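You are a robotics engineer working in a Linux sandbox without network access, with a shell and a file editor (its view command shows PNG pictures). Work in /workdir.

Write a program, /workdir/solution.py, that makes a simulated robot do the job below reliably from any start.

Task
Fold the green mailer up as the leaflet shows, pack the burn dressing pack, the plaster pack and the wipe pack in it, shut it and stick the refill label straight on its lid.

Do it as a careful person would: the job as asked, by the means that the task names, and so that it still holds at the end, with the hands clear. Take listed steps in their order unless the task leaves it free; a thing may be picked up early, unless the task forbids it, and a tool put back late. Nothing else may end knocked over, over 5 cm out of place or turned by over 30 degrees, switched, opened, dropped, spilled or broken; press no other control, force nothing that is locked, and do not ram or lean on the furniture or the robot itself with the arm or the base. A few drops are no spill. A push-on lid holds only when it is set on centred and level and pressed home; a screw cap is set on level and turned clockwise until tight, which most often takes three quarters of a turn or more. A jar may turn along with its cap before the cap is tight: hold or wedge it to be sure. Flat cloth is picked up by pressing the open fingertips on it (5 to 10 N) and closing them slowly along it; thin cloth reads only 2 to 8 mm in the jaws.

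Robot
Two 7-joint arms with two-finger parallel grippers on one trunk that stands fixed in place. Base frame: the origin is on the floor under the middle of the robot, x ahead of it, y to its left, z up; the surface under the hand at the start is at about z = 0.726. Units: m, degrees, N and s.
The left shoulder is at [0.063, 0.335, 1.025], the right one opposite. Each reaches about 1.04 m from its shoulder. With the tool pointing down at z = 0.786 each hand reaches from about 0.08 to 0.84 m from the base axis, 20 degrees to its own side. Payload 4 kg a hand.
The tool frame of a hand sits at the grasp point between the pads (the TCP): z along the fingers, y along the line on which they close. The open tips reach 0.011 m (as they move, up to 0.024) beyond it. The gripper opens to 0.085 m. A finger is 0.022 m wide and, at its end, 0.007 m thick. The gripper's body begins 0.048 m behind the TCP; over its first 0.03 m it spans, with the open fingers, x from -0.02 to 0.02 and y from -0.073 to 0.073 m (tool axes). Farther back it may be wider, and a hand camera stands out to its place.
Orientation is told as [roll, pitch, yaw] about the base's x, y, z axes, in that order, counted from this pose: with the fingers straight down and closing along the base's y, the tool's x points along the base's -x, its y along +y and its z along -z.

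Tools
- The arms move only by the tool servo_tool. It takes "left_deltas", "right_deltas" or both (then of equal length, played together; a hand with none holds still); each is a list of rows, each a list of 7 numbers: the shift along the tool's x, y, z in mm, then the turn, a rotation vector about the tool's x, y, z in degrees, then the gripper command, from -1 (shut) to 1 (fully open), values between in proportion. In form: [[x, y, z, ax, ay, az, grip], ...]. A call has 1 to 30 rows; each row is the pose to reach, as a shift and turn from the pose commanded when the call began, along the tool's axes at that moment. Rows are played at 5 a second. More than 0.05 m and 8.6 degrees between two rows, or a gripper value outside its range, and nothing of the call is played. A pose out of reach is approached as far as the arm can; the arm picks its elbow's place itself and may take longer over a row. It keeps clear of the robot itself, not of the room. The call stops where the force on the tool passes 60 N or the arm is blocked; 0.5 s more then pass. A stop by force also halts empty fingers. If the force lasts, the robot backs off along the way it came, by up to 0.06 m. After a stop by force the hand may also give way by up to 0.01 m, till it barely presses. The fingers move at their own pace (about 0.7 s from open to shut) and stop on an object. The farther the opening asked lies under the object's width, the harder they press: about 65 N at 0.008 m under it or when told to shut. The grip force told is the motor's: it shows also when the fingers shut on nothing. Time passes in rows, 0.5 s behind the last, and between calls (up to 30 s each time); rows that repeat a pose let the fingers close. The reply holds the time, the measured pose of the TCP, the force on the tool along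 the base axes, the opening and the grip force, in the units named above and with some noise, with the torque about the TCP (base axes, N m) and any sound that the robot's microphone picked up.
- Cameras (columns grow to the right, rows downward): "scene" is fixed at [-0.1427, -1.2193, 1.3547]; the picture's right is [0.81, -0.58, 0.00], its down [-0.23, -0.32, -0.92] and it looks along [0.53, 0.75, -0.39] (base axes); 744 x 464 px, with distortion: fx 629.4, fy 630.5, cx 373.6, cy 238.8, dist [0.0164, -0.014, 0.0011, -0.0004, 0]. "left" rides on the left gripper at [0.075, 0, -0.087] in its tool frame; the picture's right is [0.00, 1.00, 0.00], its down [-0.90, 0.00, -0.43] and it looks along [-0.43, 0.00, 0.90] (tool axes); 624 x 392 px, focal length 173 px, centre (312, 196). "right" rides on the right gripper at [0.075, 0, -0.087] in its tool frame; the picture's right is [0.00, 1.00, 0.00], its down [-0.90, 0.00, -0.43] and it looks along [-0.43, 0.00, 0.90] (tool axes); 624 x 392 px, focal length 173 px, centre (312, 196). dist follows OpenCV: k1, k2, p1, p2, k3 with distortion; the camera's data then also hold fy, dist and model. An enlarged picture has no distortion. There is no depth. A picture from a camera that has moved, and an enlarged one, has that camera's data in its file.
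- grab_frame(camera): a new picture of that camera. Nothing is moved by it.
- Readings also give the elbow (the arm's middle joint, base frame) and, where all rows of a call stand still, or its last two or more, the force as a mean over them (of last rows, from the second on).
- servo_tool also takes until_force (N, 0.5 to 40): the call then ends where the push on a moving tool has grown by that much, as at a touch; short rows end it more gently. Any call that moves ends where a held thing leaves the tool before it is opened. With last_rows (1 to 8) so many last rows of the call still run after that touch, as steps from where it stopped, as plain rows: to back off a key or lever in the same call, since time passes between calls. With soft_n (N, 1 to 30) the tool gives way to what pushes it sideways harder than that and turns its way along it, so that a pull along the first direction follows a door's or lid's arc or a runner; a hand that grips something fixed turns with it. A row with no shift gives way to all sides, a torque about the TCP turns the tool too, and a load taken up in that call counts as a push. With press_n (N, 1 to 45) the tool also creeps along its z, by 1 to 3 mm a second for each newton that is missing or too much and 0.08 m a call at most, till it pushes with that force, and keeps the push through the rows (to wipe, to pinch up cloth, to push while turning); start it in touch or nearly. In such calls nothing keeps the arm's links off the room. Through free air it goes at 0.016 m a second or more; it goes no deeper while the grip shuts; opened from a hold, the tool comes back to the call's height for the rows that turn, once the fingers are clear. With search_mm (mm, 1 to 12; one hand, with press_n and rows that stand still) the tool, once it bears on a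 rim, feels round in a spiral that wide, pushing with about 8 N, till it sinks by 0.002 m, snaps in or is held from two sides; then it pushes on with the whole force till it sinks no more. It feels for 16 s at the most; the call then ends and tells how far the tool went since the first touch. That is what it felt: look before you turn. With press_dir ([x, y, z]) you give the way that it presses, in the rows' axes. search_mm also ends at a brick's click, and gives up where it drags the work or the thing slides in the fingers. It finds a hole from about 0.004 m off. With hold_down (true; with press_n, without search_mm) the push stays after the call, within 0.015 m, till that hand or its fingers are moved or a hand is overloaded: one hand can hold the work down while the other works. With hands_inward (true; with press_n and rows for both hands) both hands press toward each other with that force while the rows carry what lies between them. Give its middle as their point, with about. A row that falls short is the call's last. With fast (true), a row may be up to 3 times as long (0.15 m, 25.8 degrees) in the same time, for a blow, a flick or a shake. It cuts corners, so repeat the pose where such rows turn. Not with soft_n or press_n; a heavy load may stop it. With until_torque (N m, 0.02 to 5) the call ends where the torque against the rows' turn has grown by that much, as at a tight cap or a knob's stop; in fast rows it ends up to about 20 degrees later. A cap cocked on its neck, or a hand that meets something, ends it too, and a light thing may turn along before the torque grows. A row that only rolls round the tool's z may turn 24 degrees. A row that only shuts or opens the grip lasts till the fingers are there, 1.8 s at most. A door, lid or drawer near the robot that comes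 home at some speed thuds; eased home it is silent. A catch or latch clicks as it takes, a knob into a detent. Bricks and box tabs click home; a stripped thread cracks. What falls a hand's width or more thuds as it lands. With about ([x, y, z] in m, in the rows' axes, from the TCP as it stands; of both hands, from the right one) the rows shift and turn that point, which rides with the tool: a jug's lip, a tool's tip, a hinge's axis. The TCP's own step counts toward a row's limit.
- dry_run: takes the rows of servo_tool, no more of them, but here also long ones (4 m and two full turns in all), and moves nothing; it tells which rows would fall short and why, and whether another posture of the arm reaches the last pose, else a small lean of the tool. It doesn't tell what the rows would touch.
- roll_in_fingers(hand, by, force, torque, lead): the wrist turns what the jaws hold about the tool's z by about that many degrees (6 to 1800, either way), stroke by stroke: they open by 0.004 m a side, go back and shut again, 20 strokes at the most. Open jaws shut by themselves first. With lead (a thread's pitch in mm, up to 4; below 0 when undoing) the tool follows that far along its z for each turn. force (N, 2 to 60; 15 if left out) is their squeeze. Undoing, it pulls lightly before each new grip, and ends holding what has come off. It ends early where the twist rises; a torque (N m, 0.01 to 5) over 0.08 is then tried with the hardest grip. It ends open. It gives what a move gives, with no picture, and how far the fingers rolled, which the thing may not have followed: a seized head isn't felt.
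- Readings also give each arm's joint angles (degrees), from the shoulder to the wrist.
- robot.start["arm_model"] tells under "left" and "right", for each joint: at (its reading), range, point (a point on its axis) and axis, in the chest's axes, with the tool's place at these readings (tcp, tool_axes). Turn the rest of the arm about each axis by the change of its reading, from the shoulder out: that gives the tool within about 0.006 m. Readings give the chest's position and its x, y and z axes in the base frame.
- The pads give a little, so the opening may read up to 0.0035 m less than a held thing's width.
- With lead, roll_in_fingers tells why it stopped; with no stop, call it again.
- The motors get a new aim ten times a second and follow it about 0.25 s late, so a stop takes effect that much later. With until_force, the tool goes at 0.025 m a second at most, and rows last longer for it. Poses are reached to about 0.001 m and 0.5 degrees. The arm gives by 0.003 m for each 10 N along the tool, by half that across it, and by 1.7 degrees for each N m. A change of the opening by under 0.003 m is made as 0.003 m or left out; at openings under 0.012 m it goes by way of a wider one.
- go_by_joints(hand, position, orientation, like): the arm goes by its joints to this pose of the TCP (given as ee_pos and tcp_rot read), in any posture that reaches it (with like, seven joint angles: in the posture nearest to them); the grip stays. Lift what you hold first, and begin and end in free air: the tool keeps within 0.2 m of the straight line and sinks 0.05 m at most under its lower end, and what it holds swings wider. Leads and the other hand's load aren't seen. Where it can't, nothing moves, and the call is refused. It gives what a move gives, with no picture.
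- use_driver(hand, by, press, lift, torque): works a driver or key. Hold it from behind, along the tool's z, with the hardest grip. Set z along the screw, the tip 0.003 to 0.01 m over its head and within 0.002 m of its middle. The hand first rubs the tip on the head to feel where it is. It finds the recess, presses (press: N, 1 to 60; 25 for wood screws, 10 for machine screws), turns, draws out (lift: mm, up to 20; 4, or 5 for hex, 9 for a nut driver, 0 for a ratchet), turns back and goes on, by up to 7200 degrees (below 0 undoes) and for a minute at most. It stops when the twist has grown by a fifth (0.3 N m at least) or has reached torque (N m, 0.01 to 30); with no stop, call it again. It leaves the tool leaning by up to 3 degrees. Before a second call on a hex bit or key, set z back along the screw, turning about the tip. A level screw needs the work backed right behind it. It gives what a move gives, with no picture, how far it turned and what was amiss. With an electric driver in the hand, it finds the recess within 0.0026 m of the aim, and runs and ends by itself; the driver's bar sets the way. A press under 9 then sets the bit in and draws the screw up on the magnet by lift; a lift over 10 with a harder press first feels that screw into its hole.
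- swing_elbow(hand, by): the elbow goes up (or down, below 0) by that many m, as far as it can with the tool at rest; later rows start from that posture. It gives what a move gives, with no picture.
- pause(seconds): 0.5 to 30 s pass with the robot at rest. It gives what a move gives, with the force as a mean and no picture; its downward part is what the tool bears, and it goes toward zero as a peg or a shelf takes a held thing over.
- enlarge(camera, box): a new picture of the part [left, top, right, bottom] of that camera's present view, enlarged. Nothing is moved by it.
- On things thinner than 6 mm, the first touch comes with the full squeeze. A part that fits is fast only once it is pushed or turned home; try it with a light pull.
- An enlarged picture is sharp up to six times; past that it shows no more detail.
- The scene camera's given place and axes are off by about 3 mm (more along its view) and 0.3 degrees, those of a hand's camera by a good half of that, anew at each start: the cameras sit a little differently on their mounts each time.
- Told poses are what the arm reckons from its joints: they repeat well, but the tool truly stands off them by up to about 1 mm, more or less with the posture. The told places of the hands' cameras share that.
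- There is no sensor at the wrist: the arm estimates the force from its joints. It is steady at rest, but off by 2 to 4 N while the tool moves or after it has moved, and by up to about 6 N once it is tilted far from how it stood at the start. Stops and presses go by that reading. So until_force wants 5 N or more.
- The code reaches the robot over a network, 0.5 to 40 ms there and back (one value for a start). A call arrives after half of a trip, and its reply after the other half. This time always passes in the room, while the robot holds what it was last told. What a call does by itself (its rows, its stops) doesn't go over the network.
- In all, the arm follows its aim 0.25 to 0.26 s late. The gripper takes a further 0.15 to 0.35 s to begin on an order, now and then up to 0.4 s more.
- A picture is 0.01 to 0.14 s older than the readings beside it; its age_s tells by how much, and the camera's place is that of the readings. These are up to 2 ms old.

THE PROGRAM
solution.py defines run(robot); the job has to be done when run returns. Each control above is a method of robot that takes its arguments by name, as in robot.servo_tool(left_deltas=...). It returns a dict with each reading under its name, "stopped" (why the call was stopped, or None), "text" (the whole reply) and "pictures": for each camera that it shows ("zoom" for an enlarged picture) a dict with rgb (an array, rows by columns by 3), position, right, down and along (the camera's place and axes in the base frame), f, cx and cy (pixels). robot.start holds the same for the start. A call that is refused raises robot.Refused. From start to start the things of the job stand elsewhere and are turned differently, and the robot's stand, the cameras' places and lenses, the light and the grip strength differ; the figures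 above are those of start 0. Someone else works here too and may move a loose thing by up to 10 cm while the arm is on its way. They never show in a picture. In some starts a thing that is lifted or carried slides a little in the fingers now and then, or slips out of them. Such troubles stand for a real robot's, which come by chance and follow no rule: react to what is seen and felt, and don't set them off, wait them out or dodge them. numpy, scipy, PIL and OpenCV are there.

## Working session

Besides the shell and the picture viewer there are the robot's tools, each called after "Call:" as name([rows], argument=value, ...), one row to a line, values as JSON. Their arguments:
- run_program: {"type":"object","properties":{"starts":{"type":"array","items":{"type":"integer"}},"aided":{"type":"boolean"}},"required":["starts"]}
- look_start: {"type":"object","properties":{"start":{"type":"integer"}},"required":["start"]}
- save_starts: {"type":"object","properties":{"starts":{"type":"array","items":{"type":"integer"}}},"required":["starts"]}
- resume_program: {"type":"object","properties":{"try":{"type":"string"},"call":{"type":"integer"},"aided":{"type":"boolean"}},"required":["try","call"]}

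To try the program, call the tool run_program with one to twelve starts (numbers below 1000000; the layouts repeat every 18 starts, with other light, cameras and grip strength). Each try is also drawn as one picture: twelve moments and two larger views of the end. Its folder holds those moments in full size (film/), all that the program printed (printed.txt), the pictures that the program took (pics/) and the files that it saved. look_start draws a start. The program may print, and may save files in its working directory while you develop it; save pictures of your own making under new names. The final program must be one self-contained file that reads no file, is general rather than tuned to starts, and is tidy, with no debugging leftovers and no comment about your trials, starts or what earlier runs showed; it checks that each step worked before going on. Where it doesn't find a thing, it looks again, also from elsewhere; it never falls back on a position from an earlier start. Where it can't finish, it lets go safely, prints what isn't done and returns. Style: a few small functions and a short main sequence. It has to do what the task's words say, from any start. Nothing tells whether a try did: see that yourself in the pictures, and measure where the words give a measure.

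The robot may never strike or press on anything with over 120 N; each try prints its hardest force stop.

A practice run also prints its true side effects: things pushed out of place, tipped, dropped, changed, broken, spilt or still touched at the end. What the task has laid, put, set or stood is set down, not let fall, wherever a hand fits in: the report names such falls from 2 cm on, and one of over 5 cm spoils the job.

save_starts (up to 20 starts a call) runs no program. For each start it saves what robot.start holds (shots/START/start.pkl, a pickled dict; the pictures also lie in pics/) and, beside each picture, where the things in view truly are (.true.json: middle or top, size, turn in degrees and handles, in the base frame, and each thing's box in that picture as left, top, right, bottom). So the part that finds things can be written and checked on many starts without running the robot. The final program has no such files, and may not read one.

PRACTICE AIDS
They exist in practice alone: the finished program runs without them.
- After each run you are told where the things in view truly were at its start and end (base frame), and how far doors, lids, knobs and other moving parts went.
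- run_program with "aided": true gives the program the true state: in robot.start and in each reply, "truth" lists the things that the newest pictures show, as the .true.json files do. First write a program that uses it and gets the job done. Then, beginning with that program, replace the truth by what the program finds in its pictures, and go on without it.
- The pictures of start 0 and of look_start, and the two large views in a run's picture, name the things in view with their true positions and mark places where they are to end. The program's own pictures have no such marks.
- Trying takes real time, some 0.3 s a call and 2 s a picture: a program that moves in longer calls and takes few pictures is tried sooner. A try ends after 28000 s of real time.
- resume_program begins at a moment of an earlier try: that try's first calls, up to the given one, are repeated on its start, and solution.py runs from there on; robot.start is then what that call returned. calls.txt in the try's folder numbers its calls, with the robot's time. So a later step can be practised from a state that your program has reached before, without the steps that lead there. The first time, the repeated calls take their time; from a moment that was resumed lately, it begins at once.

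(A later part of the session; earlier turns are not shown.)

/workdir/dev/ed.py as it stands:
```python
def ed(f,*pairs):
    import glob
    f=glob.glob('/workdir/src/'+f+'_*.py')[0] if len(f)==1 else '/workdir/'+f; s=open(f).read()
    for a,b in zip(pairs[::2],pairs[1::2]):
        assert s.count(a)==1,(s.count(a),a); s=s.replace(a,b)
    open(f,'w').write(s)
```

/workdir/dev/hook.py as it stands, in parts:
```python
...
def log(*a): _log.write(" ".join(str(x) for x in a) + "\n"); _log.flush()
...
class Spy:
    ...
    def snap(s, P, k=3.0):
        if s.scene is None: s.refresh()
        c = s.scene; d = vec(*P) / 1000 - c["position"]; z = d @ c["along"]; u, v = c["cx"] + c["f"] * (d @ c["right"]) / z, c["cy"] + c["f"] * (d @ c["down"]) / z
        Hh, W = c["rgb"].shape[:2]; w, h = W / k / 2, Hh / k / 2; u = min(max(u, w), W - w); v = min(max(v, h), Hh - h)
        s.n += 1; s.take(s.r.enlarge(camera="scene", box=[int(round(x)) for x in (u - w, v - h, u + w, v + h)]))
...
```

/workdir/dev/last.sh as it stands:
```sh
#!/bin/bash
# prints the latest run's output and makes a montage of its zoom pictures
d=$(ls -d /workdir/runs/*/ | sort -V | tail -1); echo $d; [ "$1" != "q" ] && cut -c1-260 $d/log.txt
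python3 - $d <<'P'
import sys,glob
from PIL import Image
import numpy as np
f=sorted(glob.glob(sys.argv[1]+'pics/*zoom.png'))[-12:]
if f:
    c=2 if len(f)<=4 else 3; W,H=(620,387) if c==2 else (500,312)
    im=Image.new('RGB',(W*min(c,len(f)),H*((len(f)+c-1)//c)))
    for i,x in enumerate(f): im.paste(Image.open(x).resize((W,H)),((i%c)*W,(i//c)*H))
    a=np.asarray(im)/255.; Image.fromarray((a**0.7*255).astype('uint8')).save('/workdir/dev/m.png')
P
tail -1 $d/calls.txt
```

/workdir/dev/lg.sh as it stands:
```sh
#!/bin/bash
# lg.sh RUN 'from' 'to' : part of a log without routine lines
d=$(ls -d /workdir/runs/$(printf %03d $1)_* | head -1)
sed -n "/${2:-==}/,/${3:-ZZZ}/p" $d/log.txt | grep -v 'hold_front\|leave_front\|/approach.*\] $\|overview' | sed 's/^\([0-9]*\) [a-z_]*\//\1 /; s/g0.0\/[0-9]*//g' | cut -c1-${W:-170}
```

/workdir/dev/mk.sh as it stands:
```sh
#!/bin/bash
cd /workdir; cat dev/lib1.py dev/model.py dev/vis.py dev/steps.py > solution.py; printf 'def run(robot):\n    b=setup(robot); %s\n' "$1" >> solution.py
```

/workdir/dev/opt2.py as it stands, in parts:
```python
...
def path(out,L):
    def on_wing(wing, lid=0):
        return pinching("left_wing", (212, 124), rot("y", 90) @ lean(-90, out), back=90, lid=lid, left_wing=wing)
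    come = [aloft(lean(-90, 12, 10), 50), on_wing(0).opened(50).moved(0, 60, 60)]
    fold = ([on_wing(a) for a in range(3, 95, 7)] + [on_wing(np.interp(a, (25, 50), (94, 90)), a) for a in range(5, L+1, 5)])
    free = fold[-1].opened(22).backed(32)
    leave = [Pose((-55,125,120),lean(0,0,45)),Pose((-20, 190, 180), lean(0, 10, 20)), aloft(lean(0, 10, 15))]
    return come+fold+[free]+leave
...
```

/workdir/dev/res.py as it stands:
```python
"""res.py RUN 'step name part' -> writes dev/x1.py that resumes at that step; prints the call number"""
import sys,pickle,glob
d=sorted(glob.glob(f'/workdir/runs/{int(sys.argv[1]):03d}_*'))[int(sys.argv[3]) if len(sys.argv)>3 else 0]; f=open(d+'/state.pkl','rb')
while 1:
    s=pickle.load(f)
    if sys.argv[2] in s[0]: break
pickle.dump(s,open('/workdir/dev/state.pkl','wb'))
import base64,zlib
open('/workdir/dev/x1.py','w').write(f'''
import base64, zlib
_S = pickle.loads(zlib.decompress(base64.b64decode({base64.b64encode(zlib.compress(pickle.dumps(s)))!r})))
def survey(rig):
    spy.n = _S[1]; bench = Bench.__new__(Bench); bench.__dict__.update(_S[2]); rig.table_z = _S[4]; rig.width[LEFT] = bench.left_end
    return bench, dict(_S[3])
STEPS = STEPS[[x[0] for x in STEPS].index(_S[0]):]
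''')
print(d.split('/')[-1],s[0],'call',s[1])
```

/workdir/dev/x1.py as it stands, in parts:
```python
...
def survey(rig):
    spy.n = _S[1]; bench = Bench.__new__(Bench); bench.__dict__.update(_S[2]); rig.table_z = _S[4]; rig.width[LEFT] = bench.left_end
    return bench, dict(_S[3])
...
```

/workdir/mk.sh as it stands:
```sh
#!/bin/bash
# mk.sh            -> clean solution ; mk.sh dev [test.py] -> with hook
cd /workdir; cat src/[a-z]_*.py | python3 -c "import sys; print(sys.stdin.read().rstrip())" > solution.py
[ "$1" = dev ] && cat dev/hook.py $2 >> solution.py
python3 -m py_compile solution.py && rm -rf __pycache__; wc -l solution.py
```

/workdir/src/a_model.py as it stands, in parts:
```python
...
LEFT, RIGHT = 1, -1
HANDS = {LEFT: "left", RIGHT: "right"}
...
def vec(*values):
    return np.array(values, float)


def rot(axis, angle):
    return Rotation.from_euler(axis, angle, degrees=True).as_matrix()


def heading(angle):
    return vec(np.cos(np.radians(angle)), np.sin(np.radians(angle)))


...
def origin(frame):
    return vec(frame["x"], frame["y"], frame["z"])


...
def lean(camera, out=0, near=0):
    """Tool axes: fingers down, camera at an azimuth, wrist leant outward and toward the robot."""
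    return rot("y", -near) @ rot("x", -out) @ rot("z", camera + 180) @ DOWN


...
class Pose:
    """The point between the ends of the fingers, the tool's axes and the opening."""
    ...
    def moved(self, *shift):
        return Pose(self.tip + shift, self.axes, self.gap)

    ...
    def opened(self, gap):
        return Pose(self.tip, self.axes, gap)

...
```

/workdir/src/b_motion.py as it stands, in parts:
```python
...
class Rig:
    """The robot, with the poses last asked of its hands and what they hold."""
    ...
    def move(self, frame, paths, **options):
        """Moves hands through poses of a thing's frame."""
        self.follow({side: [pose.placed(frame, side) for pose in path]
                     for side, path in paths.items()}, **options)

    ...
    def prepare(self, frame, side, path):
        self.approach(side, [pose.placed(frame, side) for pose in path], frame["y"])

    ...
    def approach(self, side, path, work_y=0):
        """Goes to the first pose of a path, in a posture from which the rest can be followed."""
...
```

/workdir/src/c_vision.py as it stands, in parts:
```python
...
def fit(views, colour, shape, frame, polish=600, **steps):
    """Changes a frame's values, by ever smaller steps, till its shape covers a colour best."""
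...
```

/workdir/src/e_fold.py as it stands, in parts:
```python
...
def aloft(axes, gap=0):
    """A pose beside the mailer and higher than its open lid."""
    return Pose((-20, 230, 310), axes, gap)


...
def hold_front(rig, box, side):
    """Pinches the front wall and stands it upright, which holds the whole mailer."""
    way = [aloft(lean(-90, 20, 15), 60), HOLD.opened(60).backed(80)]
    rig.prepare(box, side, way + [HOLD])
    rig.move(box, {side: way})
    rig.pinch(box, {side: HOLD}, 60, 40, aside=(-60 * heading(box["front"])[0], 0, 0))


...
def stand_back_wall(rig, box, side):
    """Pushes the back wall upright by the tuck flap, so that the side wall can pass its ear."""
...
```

```bash
cd /workdir && dev/lg.sh 49 'roll the right' | head -70
```

```text
== roll the right wall in after call 111
112 approach:351 t269 L[-21,230,310]F[0,0,0] q[-26,23,-35,86,-7,59,90] box[602,1,0,0] liw=1 llw=1 rfe=90 riw=1 row=48 rwt=1
114 _slow:1261 t273 L[-71,65,76]F[-1,-1,3]g60.7/0 box[602,1,0,0] 
115 _slow:1261 t275 L[-71,45,41]F[-1,-1,4]g60.7/0 box[602,1,0,0] rbe=88
116 _slow:1261 t277 L[-61,44,42]F[0,0,4]g2.9/22 box[601,2,0,0] F=90
118 _slow:1261 t286 R[164,-62,194]F[0,0,1] box[601,2,0,0] 
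119 _slow:1261 t290 R[75,-61,203]F[0,0,1] box[601,2,0,0] B=89 lid=2
120 _slow:1261 t292 R[-19,-231,310]F[1,-1,1] box[601,2,0,0] B=82 lid=1
121 approach:351 t299 R[-19,-231,310]F[0,-1,0] q[-29,26,-18,92,-44,64,28] box[601,2,0,0] B=81
122 _slow:1261 t301 R[-11,-230,66]F[1,0,1]g30.0/0 box[601,2,0,0] B=80
123 _slow:1260 t305 R[-11,-139,65]F[2,-1,2]g64.0/0 box[601,3,0,0] row=77
124 _slow:1260 t306 R[-11,-114,66]F[2,-2,0]g63.6/0 box[601,3,0,0] rbe=90 riw=2 row=90 rwt=3
125 _slow:1260 t307 R[-12,-92,66]F[4,-4,3]g65.3/1 box[602,5,0,0] rbe=92 rfe=96 riw=11 row=91 rwt=36
126 _slow:1260 t308 R[-14,-93,63]F[2,-2,5]g54.8/2 box[602,5,1,0] row=90 rwt=45
127 _slow:1260 t310 R[-12,-90,60]F[2,1,8]g44.9/3 box[601,3,0,0] rbe=94 rwt=60
128 _slow:1260 t311 R[-12,-97,57]F[2,-2,5]g33.6/8 box[601,4,0,0] B=83 rbe=89 row=85 rwt=87 >> stopped in row 3 (right hand): the held thing left the tool; the commanded p
129 _slow:1260 t313 R[-14,-95,56]F[0,-3,14]g34.8/9 box[601,4,1,0] B=84 rbe=92 riw=10 row=86 rwt=88
130 _slow:1260 t315 R[-12,-86,48]F[0,1,3]g40.8/4 box[601,2,0,0] B=86 rbe=91 riw=15 row=90 rwt=99
131 _slow:1260 t317 R[-11,-83,46]F[0,-1,4]g44.4/1 box[601,3,0,0] riw=17
132 _slow:1260 t318 R[-11,-80,40]F[1,0,4]g44.4/1 box[601,2,0,0] riw=27
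133 _slow:1260 t319 R[-11,-80,33]F[0,1,3]g41.5/2 box[601,2,0,0] riw=37
134 _slow:1260 t320 R[-11,-81,24]F[0,1,3]g41.5/0 box[601,2,0,0] rfe=94 riw=46
135 _slow:1260 t322 R[-11,-82,17]F[0,1,3]g36.4/1 box[601,2,0,0] rbe=90 riw=55
136 _slow:1260 t323 R[-11,-85,13]F[0,0,3]g32.9/1 box[601,3,0,0] rfe=93 riw=60
137 _slow:1260 t324 R[-11,-88,13]F[0,3,2]g24.0/4 box[601,2,0,0] B=84 rfe=92 riw=83 rwt=84
138 _slow:1260 t326 R[-11,-92,14]F[-1,4,3]g15.6/4 box[601,2,0,0] B=83 rfe=90 riw=102 rwt=72
139 _slow:1260 t327 R[-11,-95,12]F[0,3,1]g9.6/2 box[601,2,0,0] B=84 riw=100 rwt=80
140 _slow:1261 t331 R[-9,-97,87]F[0,0,1] box[601,3,0,0] riw=99 >> heard: click, click
141 _slow:1261 t334 R[-9,-97,87]F[0,1,-1] box[601,3,0,0] 
142 _slow:1261 t337 R[-19,-231,308]F[2,1,0] box[601,3,0,0] B=88
  LOOK err [4.3, -1.5, 0.2, 0.2]  1s
```

```bash
cd /workdir
python3 - <<'E'
import sys; sys.path.insert(0,'dev')
from ed import ed
ed('e','''        *[(100, 15, 0, 10)] * 6)]''','''        *[(100, 14, 0, 12.5)] * 2, *[(99.5, 13, 0, 9)] * 6)]''')
ed('z','''         ("shut the lid", shut_lid)]''','''         ("fold the tuck flap", fold_tuck), ("shut the lid", shut_lid)]''')
E
./mk.sh dev
```

```text
1247 solution.py
```

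Call:
run_program(starts=[6,3], aided=true)

```text
start 6: the program ran to its end; ended at 580 s after 224 calls; force stops 0; side effects: none; picture: runs/050_start6/film.png
truly, at the start (base frame, m): green mailer middle [0.567, 0.004, 0.727], turned -95.0 degrees; burn dressing pack middle [0.612, -0.397, 0.738], turned -113.0 degrees; green mailer inside top [0.571, 0.003, 0.729], turned -95.0 degrees; plaster pack middle [0.536, -0.365, 0.738], turned -115.0 degrees; wipe pack middle [0.691, -0.429, 0.738], turned -111.0 degrees; refill label middle [0.54, 0.365, 0.801], turned -94.0 degrees; green mailer front wall middle [0.471, 0.012, 0.727], turned to 0.0 degrees (shut 90.0, open 0.0); green mailer left front ear middle [0.483, 0.134, 0.727], turned to -0.0 degrees (shut 90.0, open 0.0); green mailer left outer wall middle [0.578, 0.136, 0.727], turned to 0.0 degrees (shut 90.0, open 0.0); refill tray middle [0.612, -0.397, 0.733], turned -113.0 degrees; green mailer right front ear middle [0.461, -0.11, 0.727], turned to -0.0 degrees (shut 90.0, open 0.0); green mailer left wall top middle [0.582, 0.174, 0.727], turned to 0.0 degrees (shut 90.0, open 0.0); green mailer right inner wall middle [0.548, -0.204, 0.727], turned to 0.0 degrees (shut 90.0, open 0.0); green mailer left inner wall middle [0.585, 0.211, 0.727], turned to 0.0 degrees (shut 90.0, open 0.0); green mailer right outer wall middle [0.555, -0.129, 0.727], turned to 0.0 degrees (shut 90.0, open 0.0); green mailer right wall top middle [0.551, -0.167, 0.727], turned to 0.0 degrees (shut 90.0, open 0.0)
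truly, at the end (base frame, m): green mailer middle [0.605, 0.001, 0.727], turned -91.0 degrees; burn dressing pack middle [0.612, -0.397, 0.738], turned -113.0 degrees; green mailer inside top [0.609, 0.001, 0.729], turned -91.0 degrees; plaster pack middle [0.536, -0.365, 0.738], turned -115.0 degrees; wipe pack middle [0.691, -0.429, 0.738], turned -111.0 degrees; refill label middle [0.54, 0.365, 0.801], turned -94.0 degrees; green mailer left lid wing middle [0.69, 0.113, 0.855], turned to 1.2 degrees (shut 90.0, open 0.0); green mailer right lid wing middle [0.688, -0.112, 0.855], turned to -0.6 degrees (shut 90.0, open 0.0); green mailer right wall top middle [0.604, -0.141, 0.784], turned to 42.6 degrees (shut 90.0, open 0.0); green mailer right inner wall middle [0.604, -0.109, 0.798], turned to 69.3 degrees (shut 90.0, open 0.0); green mailer tuck flap middle [0.704, 0.0, 0.944], turned to 0.0 degrees (shut 90.0, open 0.0); label feeder middle [0.577, 0.362, 0.763], turned -94.0 degrees; green mailer left front ear middle [0.54, 0.125, 0.76], turned to -0.6 degrees (shut 90.0, open 0.0); green mailer right front ear middle [0.564, -0.093, 0.765], turned to 89.6 degrees (shut 90.0, open 0.0); green mailer right outer wall middle [0.604, -0.119, 0.754], turned to 49.7 degrees (shut 90.0, open 0.0); green mailer left inner wall middle [0.608, 0.21, 0.73], turned to 1.0 degrees (shut 90.0, open 0.0)
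truly, parts that move: green mailer front wall turns from 90 (shut) to 0 (open) degrees: 0 at the start, 0 to 135.3 on the way, 80.2 at the end; green mailer left front ear turns from 90 (shut) to 0 (open) degrees: -0 at the start, -1.8 to -0 on the way, -0.6 at the end; green mailer left outer wall turns from 90 (shut) to 0 (open) degrees: 0 at the start, 0 to 2.3 on the way, 0.5 at the end; green mailer right front ear turns from 90 (shut) to 0 (open) degrees: -0 at the start, -1.8 to 171.9 on the way, 89.6 at the end; green mailer left wall top turns from 90 (shut) to 0 (open) degrees: 0 at the start, 0 to 5.4 on the way, 0.9 at the end; green mailer right inner wall turns from 90 (shut) to 0 (open) degrees: 0 at the start, -0.1 to 119.3 on the way, 69.3 at the end; green mailer left inner wall turns from 90 (shut) to 0 (open) degrees: 0 at the start, 0 to 4.8 on the way, 1 at the end; green mailer right outer wall turns from 90 (shut) to 0 (open) degrees: 0 at the start, -0.2 to 90.4 on the way, 49.7 at the end
Trying to roll the right wall in: the side wall's tabs did not click home.
Trying to roll the right wall in: the side wall's tabs did not click home.
Trying to roll the right wall in: the side wall's tabs did not click home.
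Trying to roll the right wall in: the side wall's tabs did not click home.
Trying to roll the right wall in: the side wall's tabs did not click home.
Stopped, as a step keeps failing. Not done: roll the right wall in, fold the left ears in, raise the left wall, roll the left wall in, set the box straigh

start 3: the program ran to its end; ended at 777 s after 344 calls; force stops 0; side effects: none; picture: runs/050_start3/film.png
truly, at the start (base frame, m): green mailer middle [0.562, -0.014, 0.733], turned -120.0 degrees; burn dressing pack middle [0.502, -0.464, 0.743], turned -5.0 degrees; green mailer inside top [0.565, -0.016, 0.734], turned -120.0 degrees; plaster pack middle [0.494, -0.547, 0.743], turned -7.0 degrees; wipe pack middle [0.509, -0.379, 0.743], turned -3.0 degrees; refill label middle [0.587, 0.291, 0.806], turned -61.0 degrees; refill tray middle [0.502, -0.464, 0.738], turned -5.0 degrees; green mailer front wall middle [0.479, 0.033, 0.733], turned to 0.0 degrees (shut 90.0, open 0.0); green mailer right inner wall middle [0.458, -0.195, 0.733], turned to 0.0 degrees (shut 90.0, open 0.0); green mailer left front ear middle [0.541, 0.139, 0.733], turned to -0.0 degrees (shut 90.0, open 0.0); green mailer right wall top middle [0.477, -0.162, 0.733], turned to 0.0 degrees (shut 90.0, open 0.0); green mailer right back ear middle [0.583, -0.168, 0.733], turned to 0.0 degrees (shut 90.0, open 0.0); green mailer right front ear middle [0.419, -0.073, 0.733], turned to -0.0 degrees (shut 90.0, open 0.0); green mailer right lid wing middle [0.671, -0.207, 0.733], turned to 0.0 degrees (shut 90.0, open 0.0); green mailer right outer wall middle [0.495, -0.13, 0.733], turned to 0.0 degrees (shut 90.0, open 0.0); green mailer left outer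 wall middle [0.628, 0.101, 0.733], turned to 0.0 degrees (shut 90.0, open 0.0)
truly, at the end (base frame, m): refill label middle [0.587, 0.291, 0.806], turned -61.0 degrees; green mailer left wall top middle [0.638, 0.051, 0.803], turned to 81.3 degrees (shut 90.0, open 0.0); green mailer right wall top middle [0.637, -0.139, 0.803], turned to 80.6 degrees (shut 90.0, open 0.0); label feeder middle [0.619, 0.309, 0.769], turned -61.0 degrees; green mailer left lid wing middle [0.639, 0.044, 0.774], turned to 88.3 degrees (shut 90.0, open 0.0); green mailer left outer wall middle [0.638, 0.054, 0.768], turned to 89.7 degrees (shut 90.0, open 0.0); green mailer left front ear middle [0.604, 0.051, 0.766], turned to 89.7 degrees (shut 90.0, open 0.0); green mailer left inner wall middle [0.638, 0.048, 0.769], turned to 98.8 degrees (shut 90.0, open 0.0); green mailer right lid wing middle [0.638, -0.131, 0.774], turned to 89.2 degrees (shut 90.0, open 0.0); green mailer right outer wall middle [0.637, -0.143, 0.768], turned to 89.7 degrees (shut 90.0, open 0.0); green mailer right inner wall middle [0.637, -0.135, 0.769], turned to 98.7 degrees (shut 90.0, open 0.0); green mailer lid middle [0.638, -0.044, 0.8], turned to 91.2 degrees (shut 90.0, open 0.0); green mailer front wall middle [0.576, -0.044, 0.767], turned to 89.4 degrees (shut 90.0, open 0.0); green mailer tuck flap middle [0.579, -0.044, 0.766], turned to 88.4 degrees (shut 90.0, open 0.0); green mailer back wall middle [0.699, -0.044, 0.768], turned to 91.0 degrees (shut 90.0, open 0.0); refill tray middle [0.502, -0.464, 0.738], turned -5.0 degrees
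truly, parts that move: green mailer front wall turns from 90 (shut) to 0 (open) degrees: 0 at the start, 0 to 140.4 on the way, 89.4 at the end; green mailer right inner wall turns from 90 (shut) to 0 (open) degrees: 0 at the start, 0 to 109.8 on the way, 98.7 at the end; green mailer left front ear turns from 90 (shut) to 0 (open) degrees: -0 at the start, -11.3 to 172 on the way, 89.7 at the end; green mailer right wall top turns from 90 (shut) to 0 (open) degrees: 0 at the start, 0 to 96.6 on the way, 80.6 at the end; green mailer right back ear turns from 90 (shut) to 0 (open) degrees: 0 at the start, -34.5 to 113.5 on the way, 89.6 at the end; green mailer right front ear turns from 90 (shut) to 0 (open) degrees: -0 at the start, -11.3 to 171.9 on the way, 89.6 at the end; green mailer right lid wing turns from 90 (shut) to 0 (open) degrees: 0 at the start, -0.3 to 89.5 on the way, 89.2 at the end; green mailer right outer wall turns from 90 (shut) to 0 (open) degrees: 0 at the start, -1 to 90.4 on the way, 89.7 at the end
Trying to roll the right wall in: the side wall's tabs did not click home.
```

```bash
cd /workdir && cat > dev/lg.sh <<'E'
#!/bin/bash
# lg.sh RUN[_startN] 'from' 'to' : part of a log without routine lines
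r=${1%%_*}; s=${1#*_}; [ "$s" = "$1" ] && s='*' || s=start$s
d=$(ls -d /workdir/runs/$(printf %03d $r)_$s | head -1)
sed -n "/${2:-==}/,/${3:-ZZZ}/p" $d/log.txt | grep -v 'hold_front\|leave_front\|approach.*\] $\|overview' | sed 's/^\([0-9]*\) [a-z_]*\//\1 /; s/g0.0\/[0-9]*//g' | cut -c1-${W:-170}
E
dev/lg.sh 50_6 'roll the right' | head -28; dev/lg.sh 50_3 'roll the right' 'fold the left'; dev/lg.sh 50_3 'roll the left' 'set the'
```

```text
== roll the right wall in after call 111
117 approach:351 t288 R[-21,-232,310]F[1,1,0] q[14,32,46,84,-61,91,133] box[601,2,0,0] B=71
118 stand_back_wall:890 t291 R[165,-63,194]F[1,0,1] box[601,2,0,0] 
119 stand_back_wall:891 t295 R[75,-62,202]F[0,-1,2] box[601,2,0,0] B=89 lid=2
120 stand_back_wall:892 t297 R[-20,-232,310]F[2,0,1] box[601,2,0,0] B=81 lid=1
121 approach:351 t304 R[-20,-232,310]F[1,1,1] q[-29,26,-18,92,-44,63,27] box[601,2,0,0] B=78
122 roll_side:919 t306 R[-12,-230,67]F[1,1,3]g30.0/0 box[601,2,0,0] B=77 row=47
123 roll_side:920 t313 R[-12,-94,60]F[2,1,16]g34.8/9 box[601,3,0,0] rbe=97 rfe=96 riw=12 row=89 rwt=71
124 roll_side:920 t320 R[-11,-95,15]F[1,3,4]g9.2/13 box[601,2,0,0] B=83 rbe=90 rfe=90 riw=110 row=90 rwt=70
125 roll_side:920 t320 R[-11,-95,15]F[1,3,4]g9.2/13 box[601,2,0,0] 
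126 roll_side:921 t323 R[-9,-98,90]F[0,-1,0] box[601,2,0,0] low=1 rbe=88 riw=61 row=51 rwt=43
127 roll_side:922 t327 R[-10,-98,89]F[1,0,-1] box[601,2,0,0] rbe=87 row=49
128 roll_side:923 t329 R[-21,-232,309]F[2,0,1] box[601,2,0,0] B=81
!! Trying to roll the right wall in: the side wall's tabs did not click home.
  LOOK err [0.0, -0.7, 0.0, -0.4] front=82/80 back=81/81 right_front_ear=90/90 right_back_ear=90/87 right_outer=58/49 right_inner=2/61 1s
== roll the right wall in after call 135
141 approach:351 t350 R[-21,-230,309]F[1,1,1] q[-5,28,13,84,-48,79,124] box[602,1,0,0] B=78
142 stand_back_wall:890 t352 R[125,-62,194]F[2,-1,1] box[602,2,0,0] 
143 stand_back_wall:891 t356 R[75,-61,202]F[0,0,2] box[602,1,0,0] B=89 lid=2 rlw=-1
144 stand_back_wall:892 t358 R[-22,-230,309]F[1,-1,1] box[602,1,0,0] B=81 lid=1
145 approach:351 t364 R[-21,-231,309]F[2,0,1] q[-29,25,-18,93,-45,63,28] box[602,1,0,0] B=80
146 roll_side:919 t366 R[-14,-210,81]F[0,0,2]g30.0/0 box[602,1,0,0] B=79 rwt=42
147 roll_side:920 t374 R[-12,-93,51]F[2,1,3]g43.7/1 box[601,1,0,0] rbe=88 riw=72 row=83 rwt=44
148 roll_side:920 t380 R[-12,-95,14]F[0,2,4]g9.2/5 box[602,1,0,0] B=83 rbe=90 riw=116 row=90 rwt=64
149 roll_side:921 t383 R[-11,-97,89]F[-1,1,0] box[602,1,0,0] lid=0 rbe=88 riw=66 row=51 rwt=43
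150 roll_side:922 t386 R[-11,-96,89]F[1,0,-1] box[602,1,0,0] rbe=87 row=49
151 roll_side:923 t389 R[-21,-232,310]F[1,1,0] box[602,2,0,0] B=80
!! Trying to roll the right wall in: the side wall's tabs did not click home.
== roll the right wall in after call 111
118 stand_back_wall:890 t287 R[146,-63,195]F[3,1,-2] box[599,-15,0,1] 
119 stand_back_wall:891 t291 R[75,-62,203]F[2,-1,-2] box[599,-15,0,1] B=90 F=89 lid=2
120 stand_back_wall:892 t293 R[-20,-232,310]F[2,0,-2] box[599,-15,0,1] B=87 F=90 lid=1
121 approach:351 t299 R[-20,-231,310]F[2,0,-2] q[-31,26,-18,92,-44,65,28] box[599,-15,0,1] B=86
122 roll_side:919 t302 R[-12,-229,69]F[1,1,-1]g30.0/0 box[599,-15,0,1] F=89
123 roll_side:920 t308 R[-12,-95,57]F[2,-2,7]g31.7/5 box[599,-13,0,0] F=90 rbe=89 riw=7 row=88 rwt=97
124 roll_side:920 t315 R[-10,-95,18]F[-1,3,7]g10.3/8 box[599,-15,0,0] rbe=90 rfe=90 riw=110 row=90 rwt=69
125 roll_side:920 t316 R[-10,-95,18]F[-1,3,7]g10.3/8 box[599,-15,0,0] 
126 roll_side:921 t318 R[-9,-98,90]F[0,1,-2] box[599,-15,0,1] 
127 roll_side:922 t322 R[-9,-98,90]F[0,0,-1] box[599,-15,0,1] 
128 roll_side:923 t325 R[-20,-232,311]F[0,0,-1] box[599,-15,0,1] 
!! Trying to roll the right wall in: the side wall's tabs did not click home.
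  LOOK err [-1.4, 0.2, 0.7, -0.7] front=91/90 back=87/86 right_front_ear=90/90 right_back_ear=90/90 right_outer=91/90 right_inner=84/110 2s
== roll the right wall in after call 135
142 stand_back_wall:890 t349 R[106,-59,195]F[3,1,0] box[599,-16,-1,0] 
143 stand_back_wall:891 t352 R[75,-60,203]F[2,0,-2] box[599,-16,-1,0] B=91
144 stand_back_wall:892 t354 R[-19,-230,310]F[0,-1,-1] box[598,-16,-1,0] 
146 roll_side:919 t362 R[-12,-131,104]F[2,-1,0]g30.0/0 box[599,-16,-1,0] riw=108 rwt=70
147 roll_side:920 t369 R[-11,-86,49]F[1,-2,-2]g42.0/1 box[599,-15,-1,0] B=89 rbe=89 riw=65 row=88 rwt=57
148 roll_side:920 t374 R[-12,-95,15]F[1,1,2]g9.1/6 box[599,-16,-1,0] B=87 rbe=90 riw=109 row=90 rwt=71
149 roll_side:921 t377 R[-10,-96,90]F[0,0,-1] box[599,-16,-1,0] riw=103 rwt=77
150 roll_side:922 t381 R[-9,-96,90]F[-1,0,-2] box[598,-16,-1,0] riw=99 rwt=80 >> heard: click, click
151 roll_side:923 t384 R[-20,-230,310]F[2,1,-2] box[599,-16,-1,0] B=88
  LOOK err [1.9, -0.8, 0.7, 0.4]  1s
== fold the left ears in after call 158
== roll the left wall in after call 203
210 roll_side:919 t503 L[-10,231,66]F[-1,0,1]g30.0/0 box[563,-114,3,0] low=47
211 roll_side:920 t509 L[-11,96,58]F[-3,3,3]g30.7/4 box[564,-116,3,0] lbe=92 lfe=92 liw=6 low=88 lwt=94 >> stopped in row 28 (left hand): the held thing left the tool; th
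212 roll_side:920 t515 L[-11,95,16]F[-1,-2,2]g9.6/7 box[564,-115,3,0] lbe=90 lfe=90 liw=104 low=90 lwt=76
213 roll_side:920 t517 L[-12,95,15]F[-1,-2,2]g9.1/6 box[564,-115,3,0] liw=101 lwt=79
214 roll_side:921 t520 L[-11,100,89]F[-3,2,-1] box[564,-116,3,0] liw=99 lwt=80 >> heard: click, click
215 roll_side:922 t523 L[-10,100,90]F[0,0,-1] box[564,-116,3,0] 
216 roll_side:923 t526 L[-19,233,309]F[-2,1,-1] box[564,-116,3,0] B=89
  LOOK err [4.4, -1.5, 0.7, -0.1]  1s
== set the box straight after call 223
```

```bash
cd /workdir
python3 dev/res.py 50 'roll the right' 1
cat >> dev/x1.py <<'E'
STEPS = STEPS[:1]
def across(out, near=15):
    return rot("x", -out) @ lean(0, 0, near)
def test(robot):
    rig = Rig(robot); bench, box = survey(rig); side = RIGHT
    def jaw(v, h, out, gap, near=15):
        return Pose(vec(-12 + (near - 15) * 1.7, v, h) + across(out)[:, 1] * gap / 2, across(out, near), gap)
    hand = HANDS[side]
    end = vec(-12, 98, 0) + vec(0, *heading(box[hand + "_outer"])) * 144
    come = [aloft(across(45), 30), Pose(end + (0, 35, 30), across(45), 30),
            Pose(np.maximum(end + (0, 35, -40), (-12, 0, 30)), across(50), 30)]
    roll = [jaw(*row) for row in (
        (150, 36, 66, 64), (125, 37, 66, 64), (101, 37, 62, 64), (101, 37, 62, 54),
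        (101, 37, 62, 44), *[(101, 37, 62, 32)] * 8, (100, 36, 45, 40),
        (100, 35, 35, 44), (100, 34, 25, 44, 22), (100, 32, 18, 42, 30), (100, 28, 12, 40, 38),
        (100, 27, 5, 36, 42), (100, 27, 0, 28, 42), *[(100, 27, 0, 15, 42)] * 3)]
    down = [jaw(100, h, 0, 15, 42) for h in (24, 21, 18, 15, 12)]
    sweep = [jaw(100 - out * .5, 13, out, 15, 42) for out in (-3, -5, -7, -9, -11, -7, 0)]
    hold_front(rig, box, -side)
    stand_back_wall(rig, box, side)
    rig.prepare(box, side, come + roll + down + sweep)
    rig.move(box, {side: come})
    rig.move(box, {side: roll}, step=7, turn=4)
    spy.snap(origin(box) + (0, -60, 60), 4)
    for p in down + sweep:
        rig.move(box, {side: [p] * 2}, step=2, turn=1)
    spy.snap(origin(box) + (0, -60, 60), 4)
    rig.move(box, {side: [sweep[-1].opened(26)] * 3 + [sweep[-1].opened(26).moved(0, 0, 90)]})
E
cp dev/x1.py dev/x2.py; ./mk.sh dev dev/x2.py
```

```text
050_start6 roll the right wall in call 111
1282 solution.py
```

Call:
resume_program(try="050_start6", call=111, aided=true)

```text
start 6: the program ran to its end; ended at 346 s after 34 calls; force stops 0; side effects: refill front is still touched; picture: runs/051_start6/film.png
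truly, at the start (base frame, m): green mailer middle [0.567, 0.004, 0.727], turned -95.0 degrees; burn dressing pack middle [0.612, -0.397, 0.738], turned -113.0 degrees; green mailer inside top [0.571, 0.003, 0.729], turned -95.0 degrees; plaster pack middle [0.536, -0.365, 0.738], turned -115.0 degrees; wipe pack middle [0.691, -0.429, 0.738], turned -111.0 degrees; refill label middle [0.54, 0.365, 0.801], turned -94.0 degrees; green mailer front wall middle [0.471, 0.012, 0.727], turned to 0.0 degrees (shut 90.0, open 0.0); green mailer left front ear middle [0.483, 0.134, 0.727], turned to -0.0 degrees (shut 90.0, open 0.0); green mailer left outer wall middle [0.578, 0.136, 0.727], turned to 0.0 degrees (shut 90.0, open 0.0); refill tray middle [0.612, -0.397, 0.733], turned -113.0 degrees; green mailer right front ear middle [0.461, -0.11, 0.727], turned to -0.0 degrees (shut 90.0, open 0.0); green mailer left wall top middle [0.582, 0.174, 0.727], turned to 0.0 degrees (shut 90.0, open 0.0); green mailer right inner wall middle [0.548, -0.204, 0.727], turned to 0.0 degrees (shut 90.0, open 0.0); green mailer left inner wall middle [0.585, 0.211, 0.727], turned to 0.0 degrees (shut 90.0, open 0.0); green mailer right outer wall middle [0.555, -0.129, 0.727], turned to 0.0 degrees (shut 90.0, open 0.0); green mailer right wall top middle [0.551, -0.167, 0.727], turned to 0.0 degrees (shut 90.0, open 0.0)
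truly, at the end (base frame, m): green mailer middle [0.603, 0.002, 0.728], turned -90.0 degrees; burn dressing pack middle [0.612, -0.397, 0.738], turned -113.0 degrees; green mailer inside top [0.607, 0.002, 0.729], turned -90.0 degrees; plaster pack middle [0.536, -0.365, 0.738], turned -115.0 degrees; wipe pack middle [0.691, -0.429, 0.738], turned -111.0 degrees; refill label middle [0.54, 0.365, 0.801], turned -94.0 degrees; green mailer right wall top middle [0.604, -0.093, 0.798], turned to 69.9 degrees (shut 90.0, open 0.0); green mailer front wall middle [0.541, 0.002, 0.762], turned to 88.9 degrees (shut 90.0, open 0.0); green mailer right lid wing middle [0.68, -0.111, 0.856], turned to 0.0 degrees (shut 90.0, open 0.0); green mailer left front ear middle [0.541, 0.125, 0.761], turned to -0.6 degrees (shut 90.0, open 0.0); green mailer right inner wall middle [0.604, -0.088, 0.765], turned to 106.3 degrees (shut 90.0, open 0.0); green mailer right outer wall middle [0.604, -0.096, 0.762], turned to 89.7 degrees (shut 90.0, open 0.0); green mailer right back ear middle [0.642, -0.093, 0.764], turned to 89.5 degrees (shut 90.0, open 0.0); green mailer right front ear middle [0.569, -0.093, 0.761], turned to 89.6 degrees (shut 90.0, open 0.0); green mailer lid middle [0.68, 0.002, 0.855], turned to 0.6 degrees (shut 90.0, open 0.0); green mailer left outer wall middle [0.603, 0.135, 0.728], turned to 0.1 degrees (shut 90.0, open 0.0)
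truly, parts that move: green mailer front wall turns from 90 (shut) to 0 (open) degrees: 0 at the start, 0 to 135.3 on the way, 88.9 at the end; green mailer left front ear turns from 90 (shut) to 0 (open) degrees: -0 at the start, -1.8 to -0 on the way, -0.6 at the end; green mailer left outer wall turns from 90 (shut) to 0 (open) degrees: 0 at the start, 0 to 2.3 on the way, 0.1 at the end; green mailer right front ear turns from 90 (shut) to 0 (open) degrees: -0 at the start, -1.8 to 171.9 on the way, 89.6 at the end; green mailer left wall top turns from 90 (shut) to 0 (open) degrees: 0 at the start, 0 to 5.4 on the way, 1.1 at the end; green mailer right inner wall turns from 90 (shut) to 0 (open) degrees: 0 at the start, -0.1 to 107 on the way, 106.3 at the end; green mailer left inner wall turns from 90 (shut) to 0 (open) degrees: 0 at the start, 0 to 4.8 on the way, 1.2 at the end; green mailer right outer wall turns from 90 (shut) to 0 (open) degrees: 0 at the start, -0.2 to 90.5 on the way, 89.7 at the end
```

```bash
cd /workdir && dev/last.sh | tail -24
```

```text
118 test/stand_back_wall:890 t291 R[164,-63,194]F[2,0,1]g0.0/22 box[601,3,0,0] B=71
119 test/stand_back_wall:891 t295 R[75,-63,202]F[1,0,2]g0.0/22 box[601,3,0,0] B=89 lid=2
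120 test/stand_back_wall:892 t297 R[-21,-233,309]F[2,0,2]g0.0/22 box[601,3,0,0] B=81 lid=1
121 prepare/approach:351 t303 R[-20,-233,309]F[1,0,0]g0.0/21 q[-33,26,-24,93,-42,62,26] box[601,3,0,0] B=80
122 run/test:1276 t306 R[-13,-231,68]F[1,0,2]g30.0/0 box[602,3,0,0] B=79
123 run/test:1277 t313 R[-13,-95,57]F[1,-1,12]g34.3/7 box[602,3,0,0] B=84 rbe=92 rfe=96 riw=10 row=86 rwt=88
124 run/test:1277 t319 R[33,-92,28]F[0,4,3]g16.8/5 box[602,1,0,0] B=83 rbe=89 rfe=90 riw=97 row=89 rwt=75
129 run/test:1280 t320 R[33,-92,28]F[0,4,7]g16.8/5 box[602,1,0,0] 
130 run/test:1280 t321 R[33,-92,28]F[-1,4,10]g16.8/6 box[602,1,0,0] rbe=90
131 run/test:1280 t322 R[34,-92,27]F[-2,3,15]g16.8/6 box[602,2,0,0] 
132 run/test:1280 t323 R[34,-92,27]F[-2,3,18]g16.8/5 box[602,2,0,0] 
133 run/test:1280 t324 R[34,-92,27]F[-3,2,23]g16.8/5 box[602,2,0,0] 
134 run/test:1280 t326 R[33,-93,27]F[0,1,2]g16.3/4 box[603,3,0,0] riw=101 row=90 rwt=72 >> stopped in row 4 (right hand): the held thing left the tool; the commanded pose is now the measured one
135 run/test:1280 t328 R[34,-92,27]F[0,0,2]g16.1/3 box[603,2,0,0] F=89 rfe=91 riw=103 rwt=71 >> stopped in row 8 (right hand): the held thing left the tool; the commanded pose is now the measured one
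136 run/test:1280 t331 R[33,-93,27]F[-1,0,24]g16.1/2 box[604,3,0,0] rbe=91 rfe=92 rwt=70
137 run/test:1280 t332 R[34,-93,27]F[-2,0,25]g16.3/6 box[604,3,0,0] rbe=92 riw=104
138 run/test:1280 t334 R[34,-94,27]F[-2,0,25]g17.5/6 box[604,3,0,0] riw=105
139 run/test:1280 t335 R[34,-94,27]F[-2,0,26]g18.7/12 box[604,3,0,0] rbe=91
140 run/test:1280 t336 R[35,-93,28]F[-2,-1,26]g19.6/14 box[605,2,-1,0] 
141 run/test:1280 t338 R[34,-94,27]F[-1,0,25]g18.0/10 box[604,2,0,0] rfe=91 riw=107 rwt=69
142 run/test:1280 t340 R[35,-94,27]F[2,0,3]g14.4/1 box[603,3,0,0] rbe=90 rfe=90 rwt=70 >> stopped in row 6 (right hand): the held thing left the tool; the commanded pose is now the measured one
143 run/test:1280 t343 R[34,-92,27]F[2,1,25]g15.1/2 box[604,3,0,0] riw=106 rwt=71
145 run/test:1282 t346 R[32,-95,102]F[0,1,0]g26.4/0 box[603,2,0,0] rwt=70
145 345.6 s servo_tool
```

View /workdir/dev/m.png

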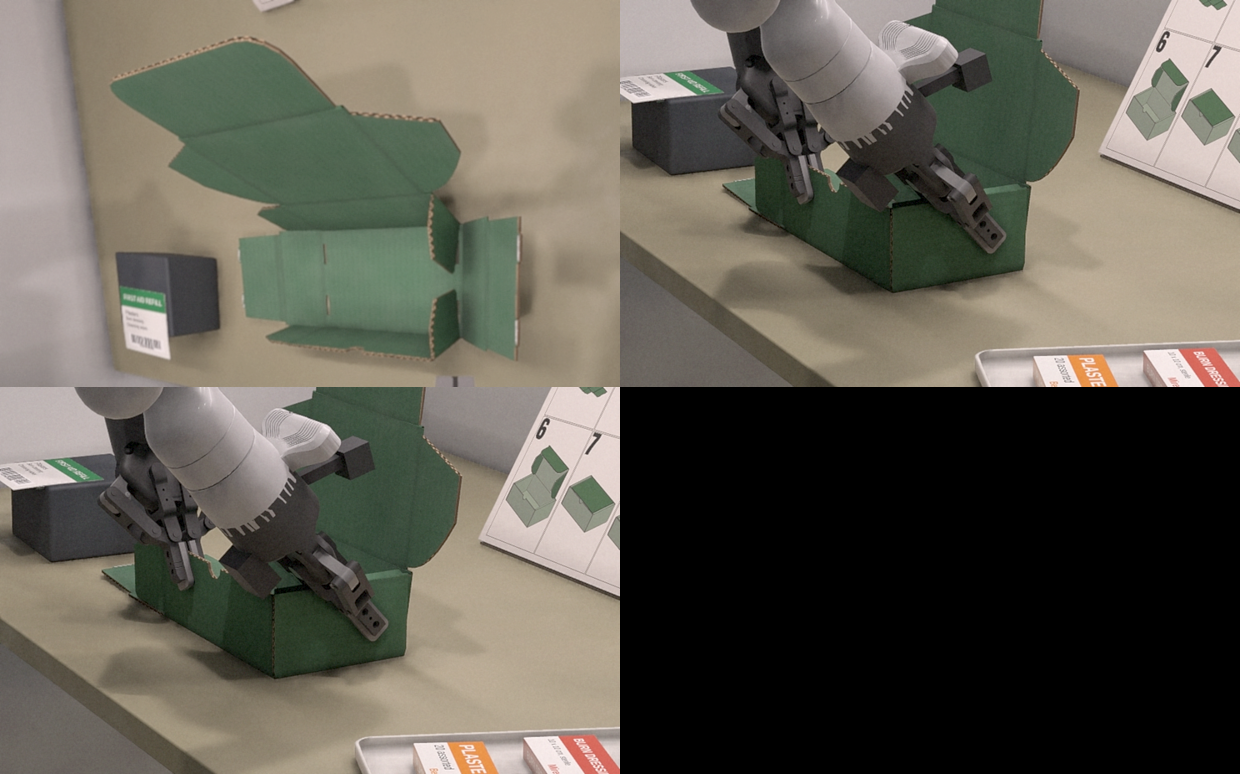

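```bash
cd /workdir && python3 - <<'E'
import sys; sys.path.insert(0,'dev')
from ed import ed
ed('dev/x2.py','''(100, 34, 25, 44, 22), (100, 32, 18, 42, 30), (100, 28, 12, 40, 38),
        (100, 27, 5, 36, 42), (100, 27, 0, 28, 42), *[(100, 27, 0, 15, 42)] * 3)]''','''(100, 32, 25, 44, 22), (100, 28, 18, 42, 28), (100, 24, 12, 40, 33),
        (100, 21, 5, 36, 33), (100, 21, 0, 28, 33), (100, 21, 0, 18, 33), *[(99.5, 21, 0, 8.5, 33)] * 4)]''',
'''[jaw(100, h, 0, 15, 42) for h in (24, 21, 18, 15, 12)]''','''[jaw(99.5, h, 0, 8.5, 33) for h in (18, 14, 10, 6, 2, -2, -6)]''',
'''[jaw(100 - out * .5, 13, out, 15, 42) for out in (-3, -5, -7, -9, -11, -7, 0)]''','''[jaw(99.5, 14, 0, 8.5, 33)]''')
E
./mk.sh dev dev/x2.py
```

```text
1282 solution.py
```

Call:
resume_program(try="050_start6", call=111, aided=true)

```text
start 6: the program ran to its end; ended at 334 s after 28 calls; force stops 0; side effects: refill front is still touched; picture: runs/052_start6/film.png
truly, at the start (base frame, m): green mailer middle [0.567, 0.004, 0.727], turned -95.0 degrees; burn dressing pack middle [0.612, -0.397, 0.738], turned -113.0 degrees; green mailer inside top [0.571, 0.003, 0.729], turned -95.0 degrees; plaster pack middle [0.536, -0.365, 0.738], turned -115.0 degrees; wipe pack middle [0.691, -0.429, 0.738], turned -111.0 degrees; refill label middle [0.54, 0.365, 0.801], turned -94.0 degrees; green mailer front wall middle [0.471, 0.012, 0.727], turned to 0.0 degrees (shut 90.0, open 0.0); green mailer left front ear middle [0.483, 0.134, 0.727], turned to -0.0 degrees (shut 90.0, open 0.0); green mailer left outer wall middle [0.578, 0.136, 0.727], turned to 0.0 degrees (shut 90.0, open 0.0); refill tray middle [0.612, -0.397, 0.733], turned -113.0 degrees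; green mailer right front ear middle [0.461, -0.11, 0.727], turned to -0.0 degrees (shut 90.0, open 0.0); green mailer left wall top middle [0.582, 0.174, 0.727], turned to 0.0 degrees (shut 90.0, open 0.0); green mailer right inner wall middle [0.548, -0.204, 0.727], turned to 0.0 degrees (shut 90.0, open 0.0); green mailer left inner wall middle [0.585, 0.211, 0.727], turned to 0.0 degrees (shut 90.0, open 0.0); green mailer right outer wall middle [0.555, -0.129, 0.727], turned to 0.0 degrees (shut 90.0, open 0.0); green mailer right wall top middle [0.551, -0.167, 0.727], turned to 0.0 degrees (shut 90.0, open 0.0)
truly, at the end (base frame, m): green mailer middle [0.601, 0.001, 0.727], turned -90.0 degrees; burn dressing pack middle [0.612, -0.397, 0.738], turned -113.0 degrees; green mailer inside top [0.605, 0.001, 0.729], turned -90.0 degrees; plaster pack middle [0.536, -0.365, 0.738], turned -115.0 degrees; wipe pack middle [0.691, -0.429, 0.738], turned -111.0 degrees; refill label middle [0.54, 0.365, 0.801], turned -94.0 degrees; green mailer right wall top middle [0.601, -0.094, 0.796], turned to 93.7 degrees (shut 90.0, open 0.0); green mailer front wall middle [0.54, 0.001, 0.762], turned to 89.9 degrees (shut 90.0, open 0.0); green mailer right lid wing middle [0.666, -0.112, 0.857], turned to 0.0 degrees (shut 90.0, open 0.0); green mailer left front ear middle [0.54, 0.124, 0.761], turned to -0.6 degrees (shut 90.0, open 0.0); green mailer right outer wall middle [0.601, -0.097, 0.762], turned to 89.6 degrees (shut 90.0, open 0.0); green mailer right inner wall middle [0.601, -0.09, 0.762], turned to 85.7 degrees (shut 90.0, open 0.0); green mailer right back ear middle [0.636, -0.094, 0.762], turned to 89.5 degrees (shut 90.0, open 0.0); green mailer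 right front ear middle [0.567, -0.094, 0.761], turned to 89.6 degrees (shut 90.0, open 0.0); green mailer lid middle [0.667, 0.001, 0.856], turned to 0.7 degrees (shut 90.0, open 0.0); green mailer left outer wall middle [0.602, 0.134, 0.727], turned to 0.1 degrees (shut 90.0, open 0.0)
truly, parts that move: green mailer front wall turns from 90 (shut) to 0 (open) degrees: 0 at the start, 0 to 89.9 on the way, 89.9 at the end; green mailer left front ear turns from 90 (shut) to 0 (open) degrees: -0 at the start, -0.6 to -0 on the way, -0.6 at the end; green mailer left outer wall turns from 90 (shut) to 0 (open) degrees: 0 at the start, 0 to 0.5 on the way, 0.1 at the end; green mailer right front ear turns from 90 (shut) to 0 (open) degrees: -0 at the start, -0 to 96.1 on the way, 89.6 at the end; green mailer left wall top turns from 90 (shut) to 0 (open) degrees: 0 at the start, 0 to 1.2 on the way, 1.1 at the end; green mailer right inner wall turns from 90 (shut) to 0 (open) degrees: 0 at the start, 0 to 103.5 on the way, 85.7 at the end; green mailer left inner wall turns from 90 (shut) to 0 (open) degrees: 0 at the start, 0 to 1.3 on the way, 1.2 at the end; green mailer right outer wall turns from 90 (shut) to 0 (open) degrees: 0 at the start, 0 to 89.9 on the way, 89.6 at the end
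```

```bash
cd /workdir && dev/last.sh | tail -15
```

```text
121 prepare/approach:351 t302 R[-20,-232,309]F[1,0,2]g0.0/22 q[8,27,36,94,-64,81,41] box[601,2,0,0] B=80
122 run/test:1276 t305 R[-13,-230,67]F[0,0,2]g30.0/0 box[601,2,0,0] B=79
123 run/test:1277 t312 R[-12,-96,57]F[2,-1,10]g34.3/4 box[602,3,0,0] B=84 rbe=92 rfe=96 riw=9 row=86 rwt=88
124 run/test:1277 t318 R[19,-95,21]F[2,4,2]g9.6/4 box[601,1,0,0] B=83 rbe=90 rfe=90 riw=104 row=90 rwt=77
129 run/test:1280 t320 R[19,-95,20]F[2,4,5]g9.6/4 box[601,1,0,0] B=87 riw=100 rwt=80 >> heard: click, click
130 run/test:1280 t321 R[19,-95,18]F[2,2,3]g9.6/4 box[601,1,0,0] B=88 >> stopped in row 3 (right hand): the held thing left the tool; the commanded pose is now the measured one
131 run/test:1280 t322 R[19,-95,18]F[1,2,10]g9.6/4 box[601,1,0,0] 
132 run/test:1280 t324 R[20,-95,17]F[0,1,16]g9.6/4 box[601,1,0,0] riw=98 rwt=82
133 run/test:1280 t325 R[20,-95,17]F[-2,0,22]g9.6/4 box[601,1,0,0] riw=93 rwt=87
134 run/test:1280 t326 R[20,-95,16]F[-3,0,27]g9.6/4 box[601,1,0,0] riw=90 rwt=90
135 run/test:1280 t327 R[20,-94,16]F[-4,-1,33]g9.6/4 box[602,1,0,0] riw=87 rwt=93
136 run/test:1280 t328 R[20,-95,16]F[-5,-1,39]g9.6/4 box[602,2,0,0] riw=86 rwt=95
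137 run/test:1280 t331 R[19,-95,16]F[3,2,9]g9.6/4 box[601,0,0,0] 
139 run/test:1282 t334 R[18,-96,104]F[1,1,0]g26.0/0 box[601,1,0,0] rwt=94
139 334.2 s servo_tool
```

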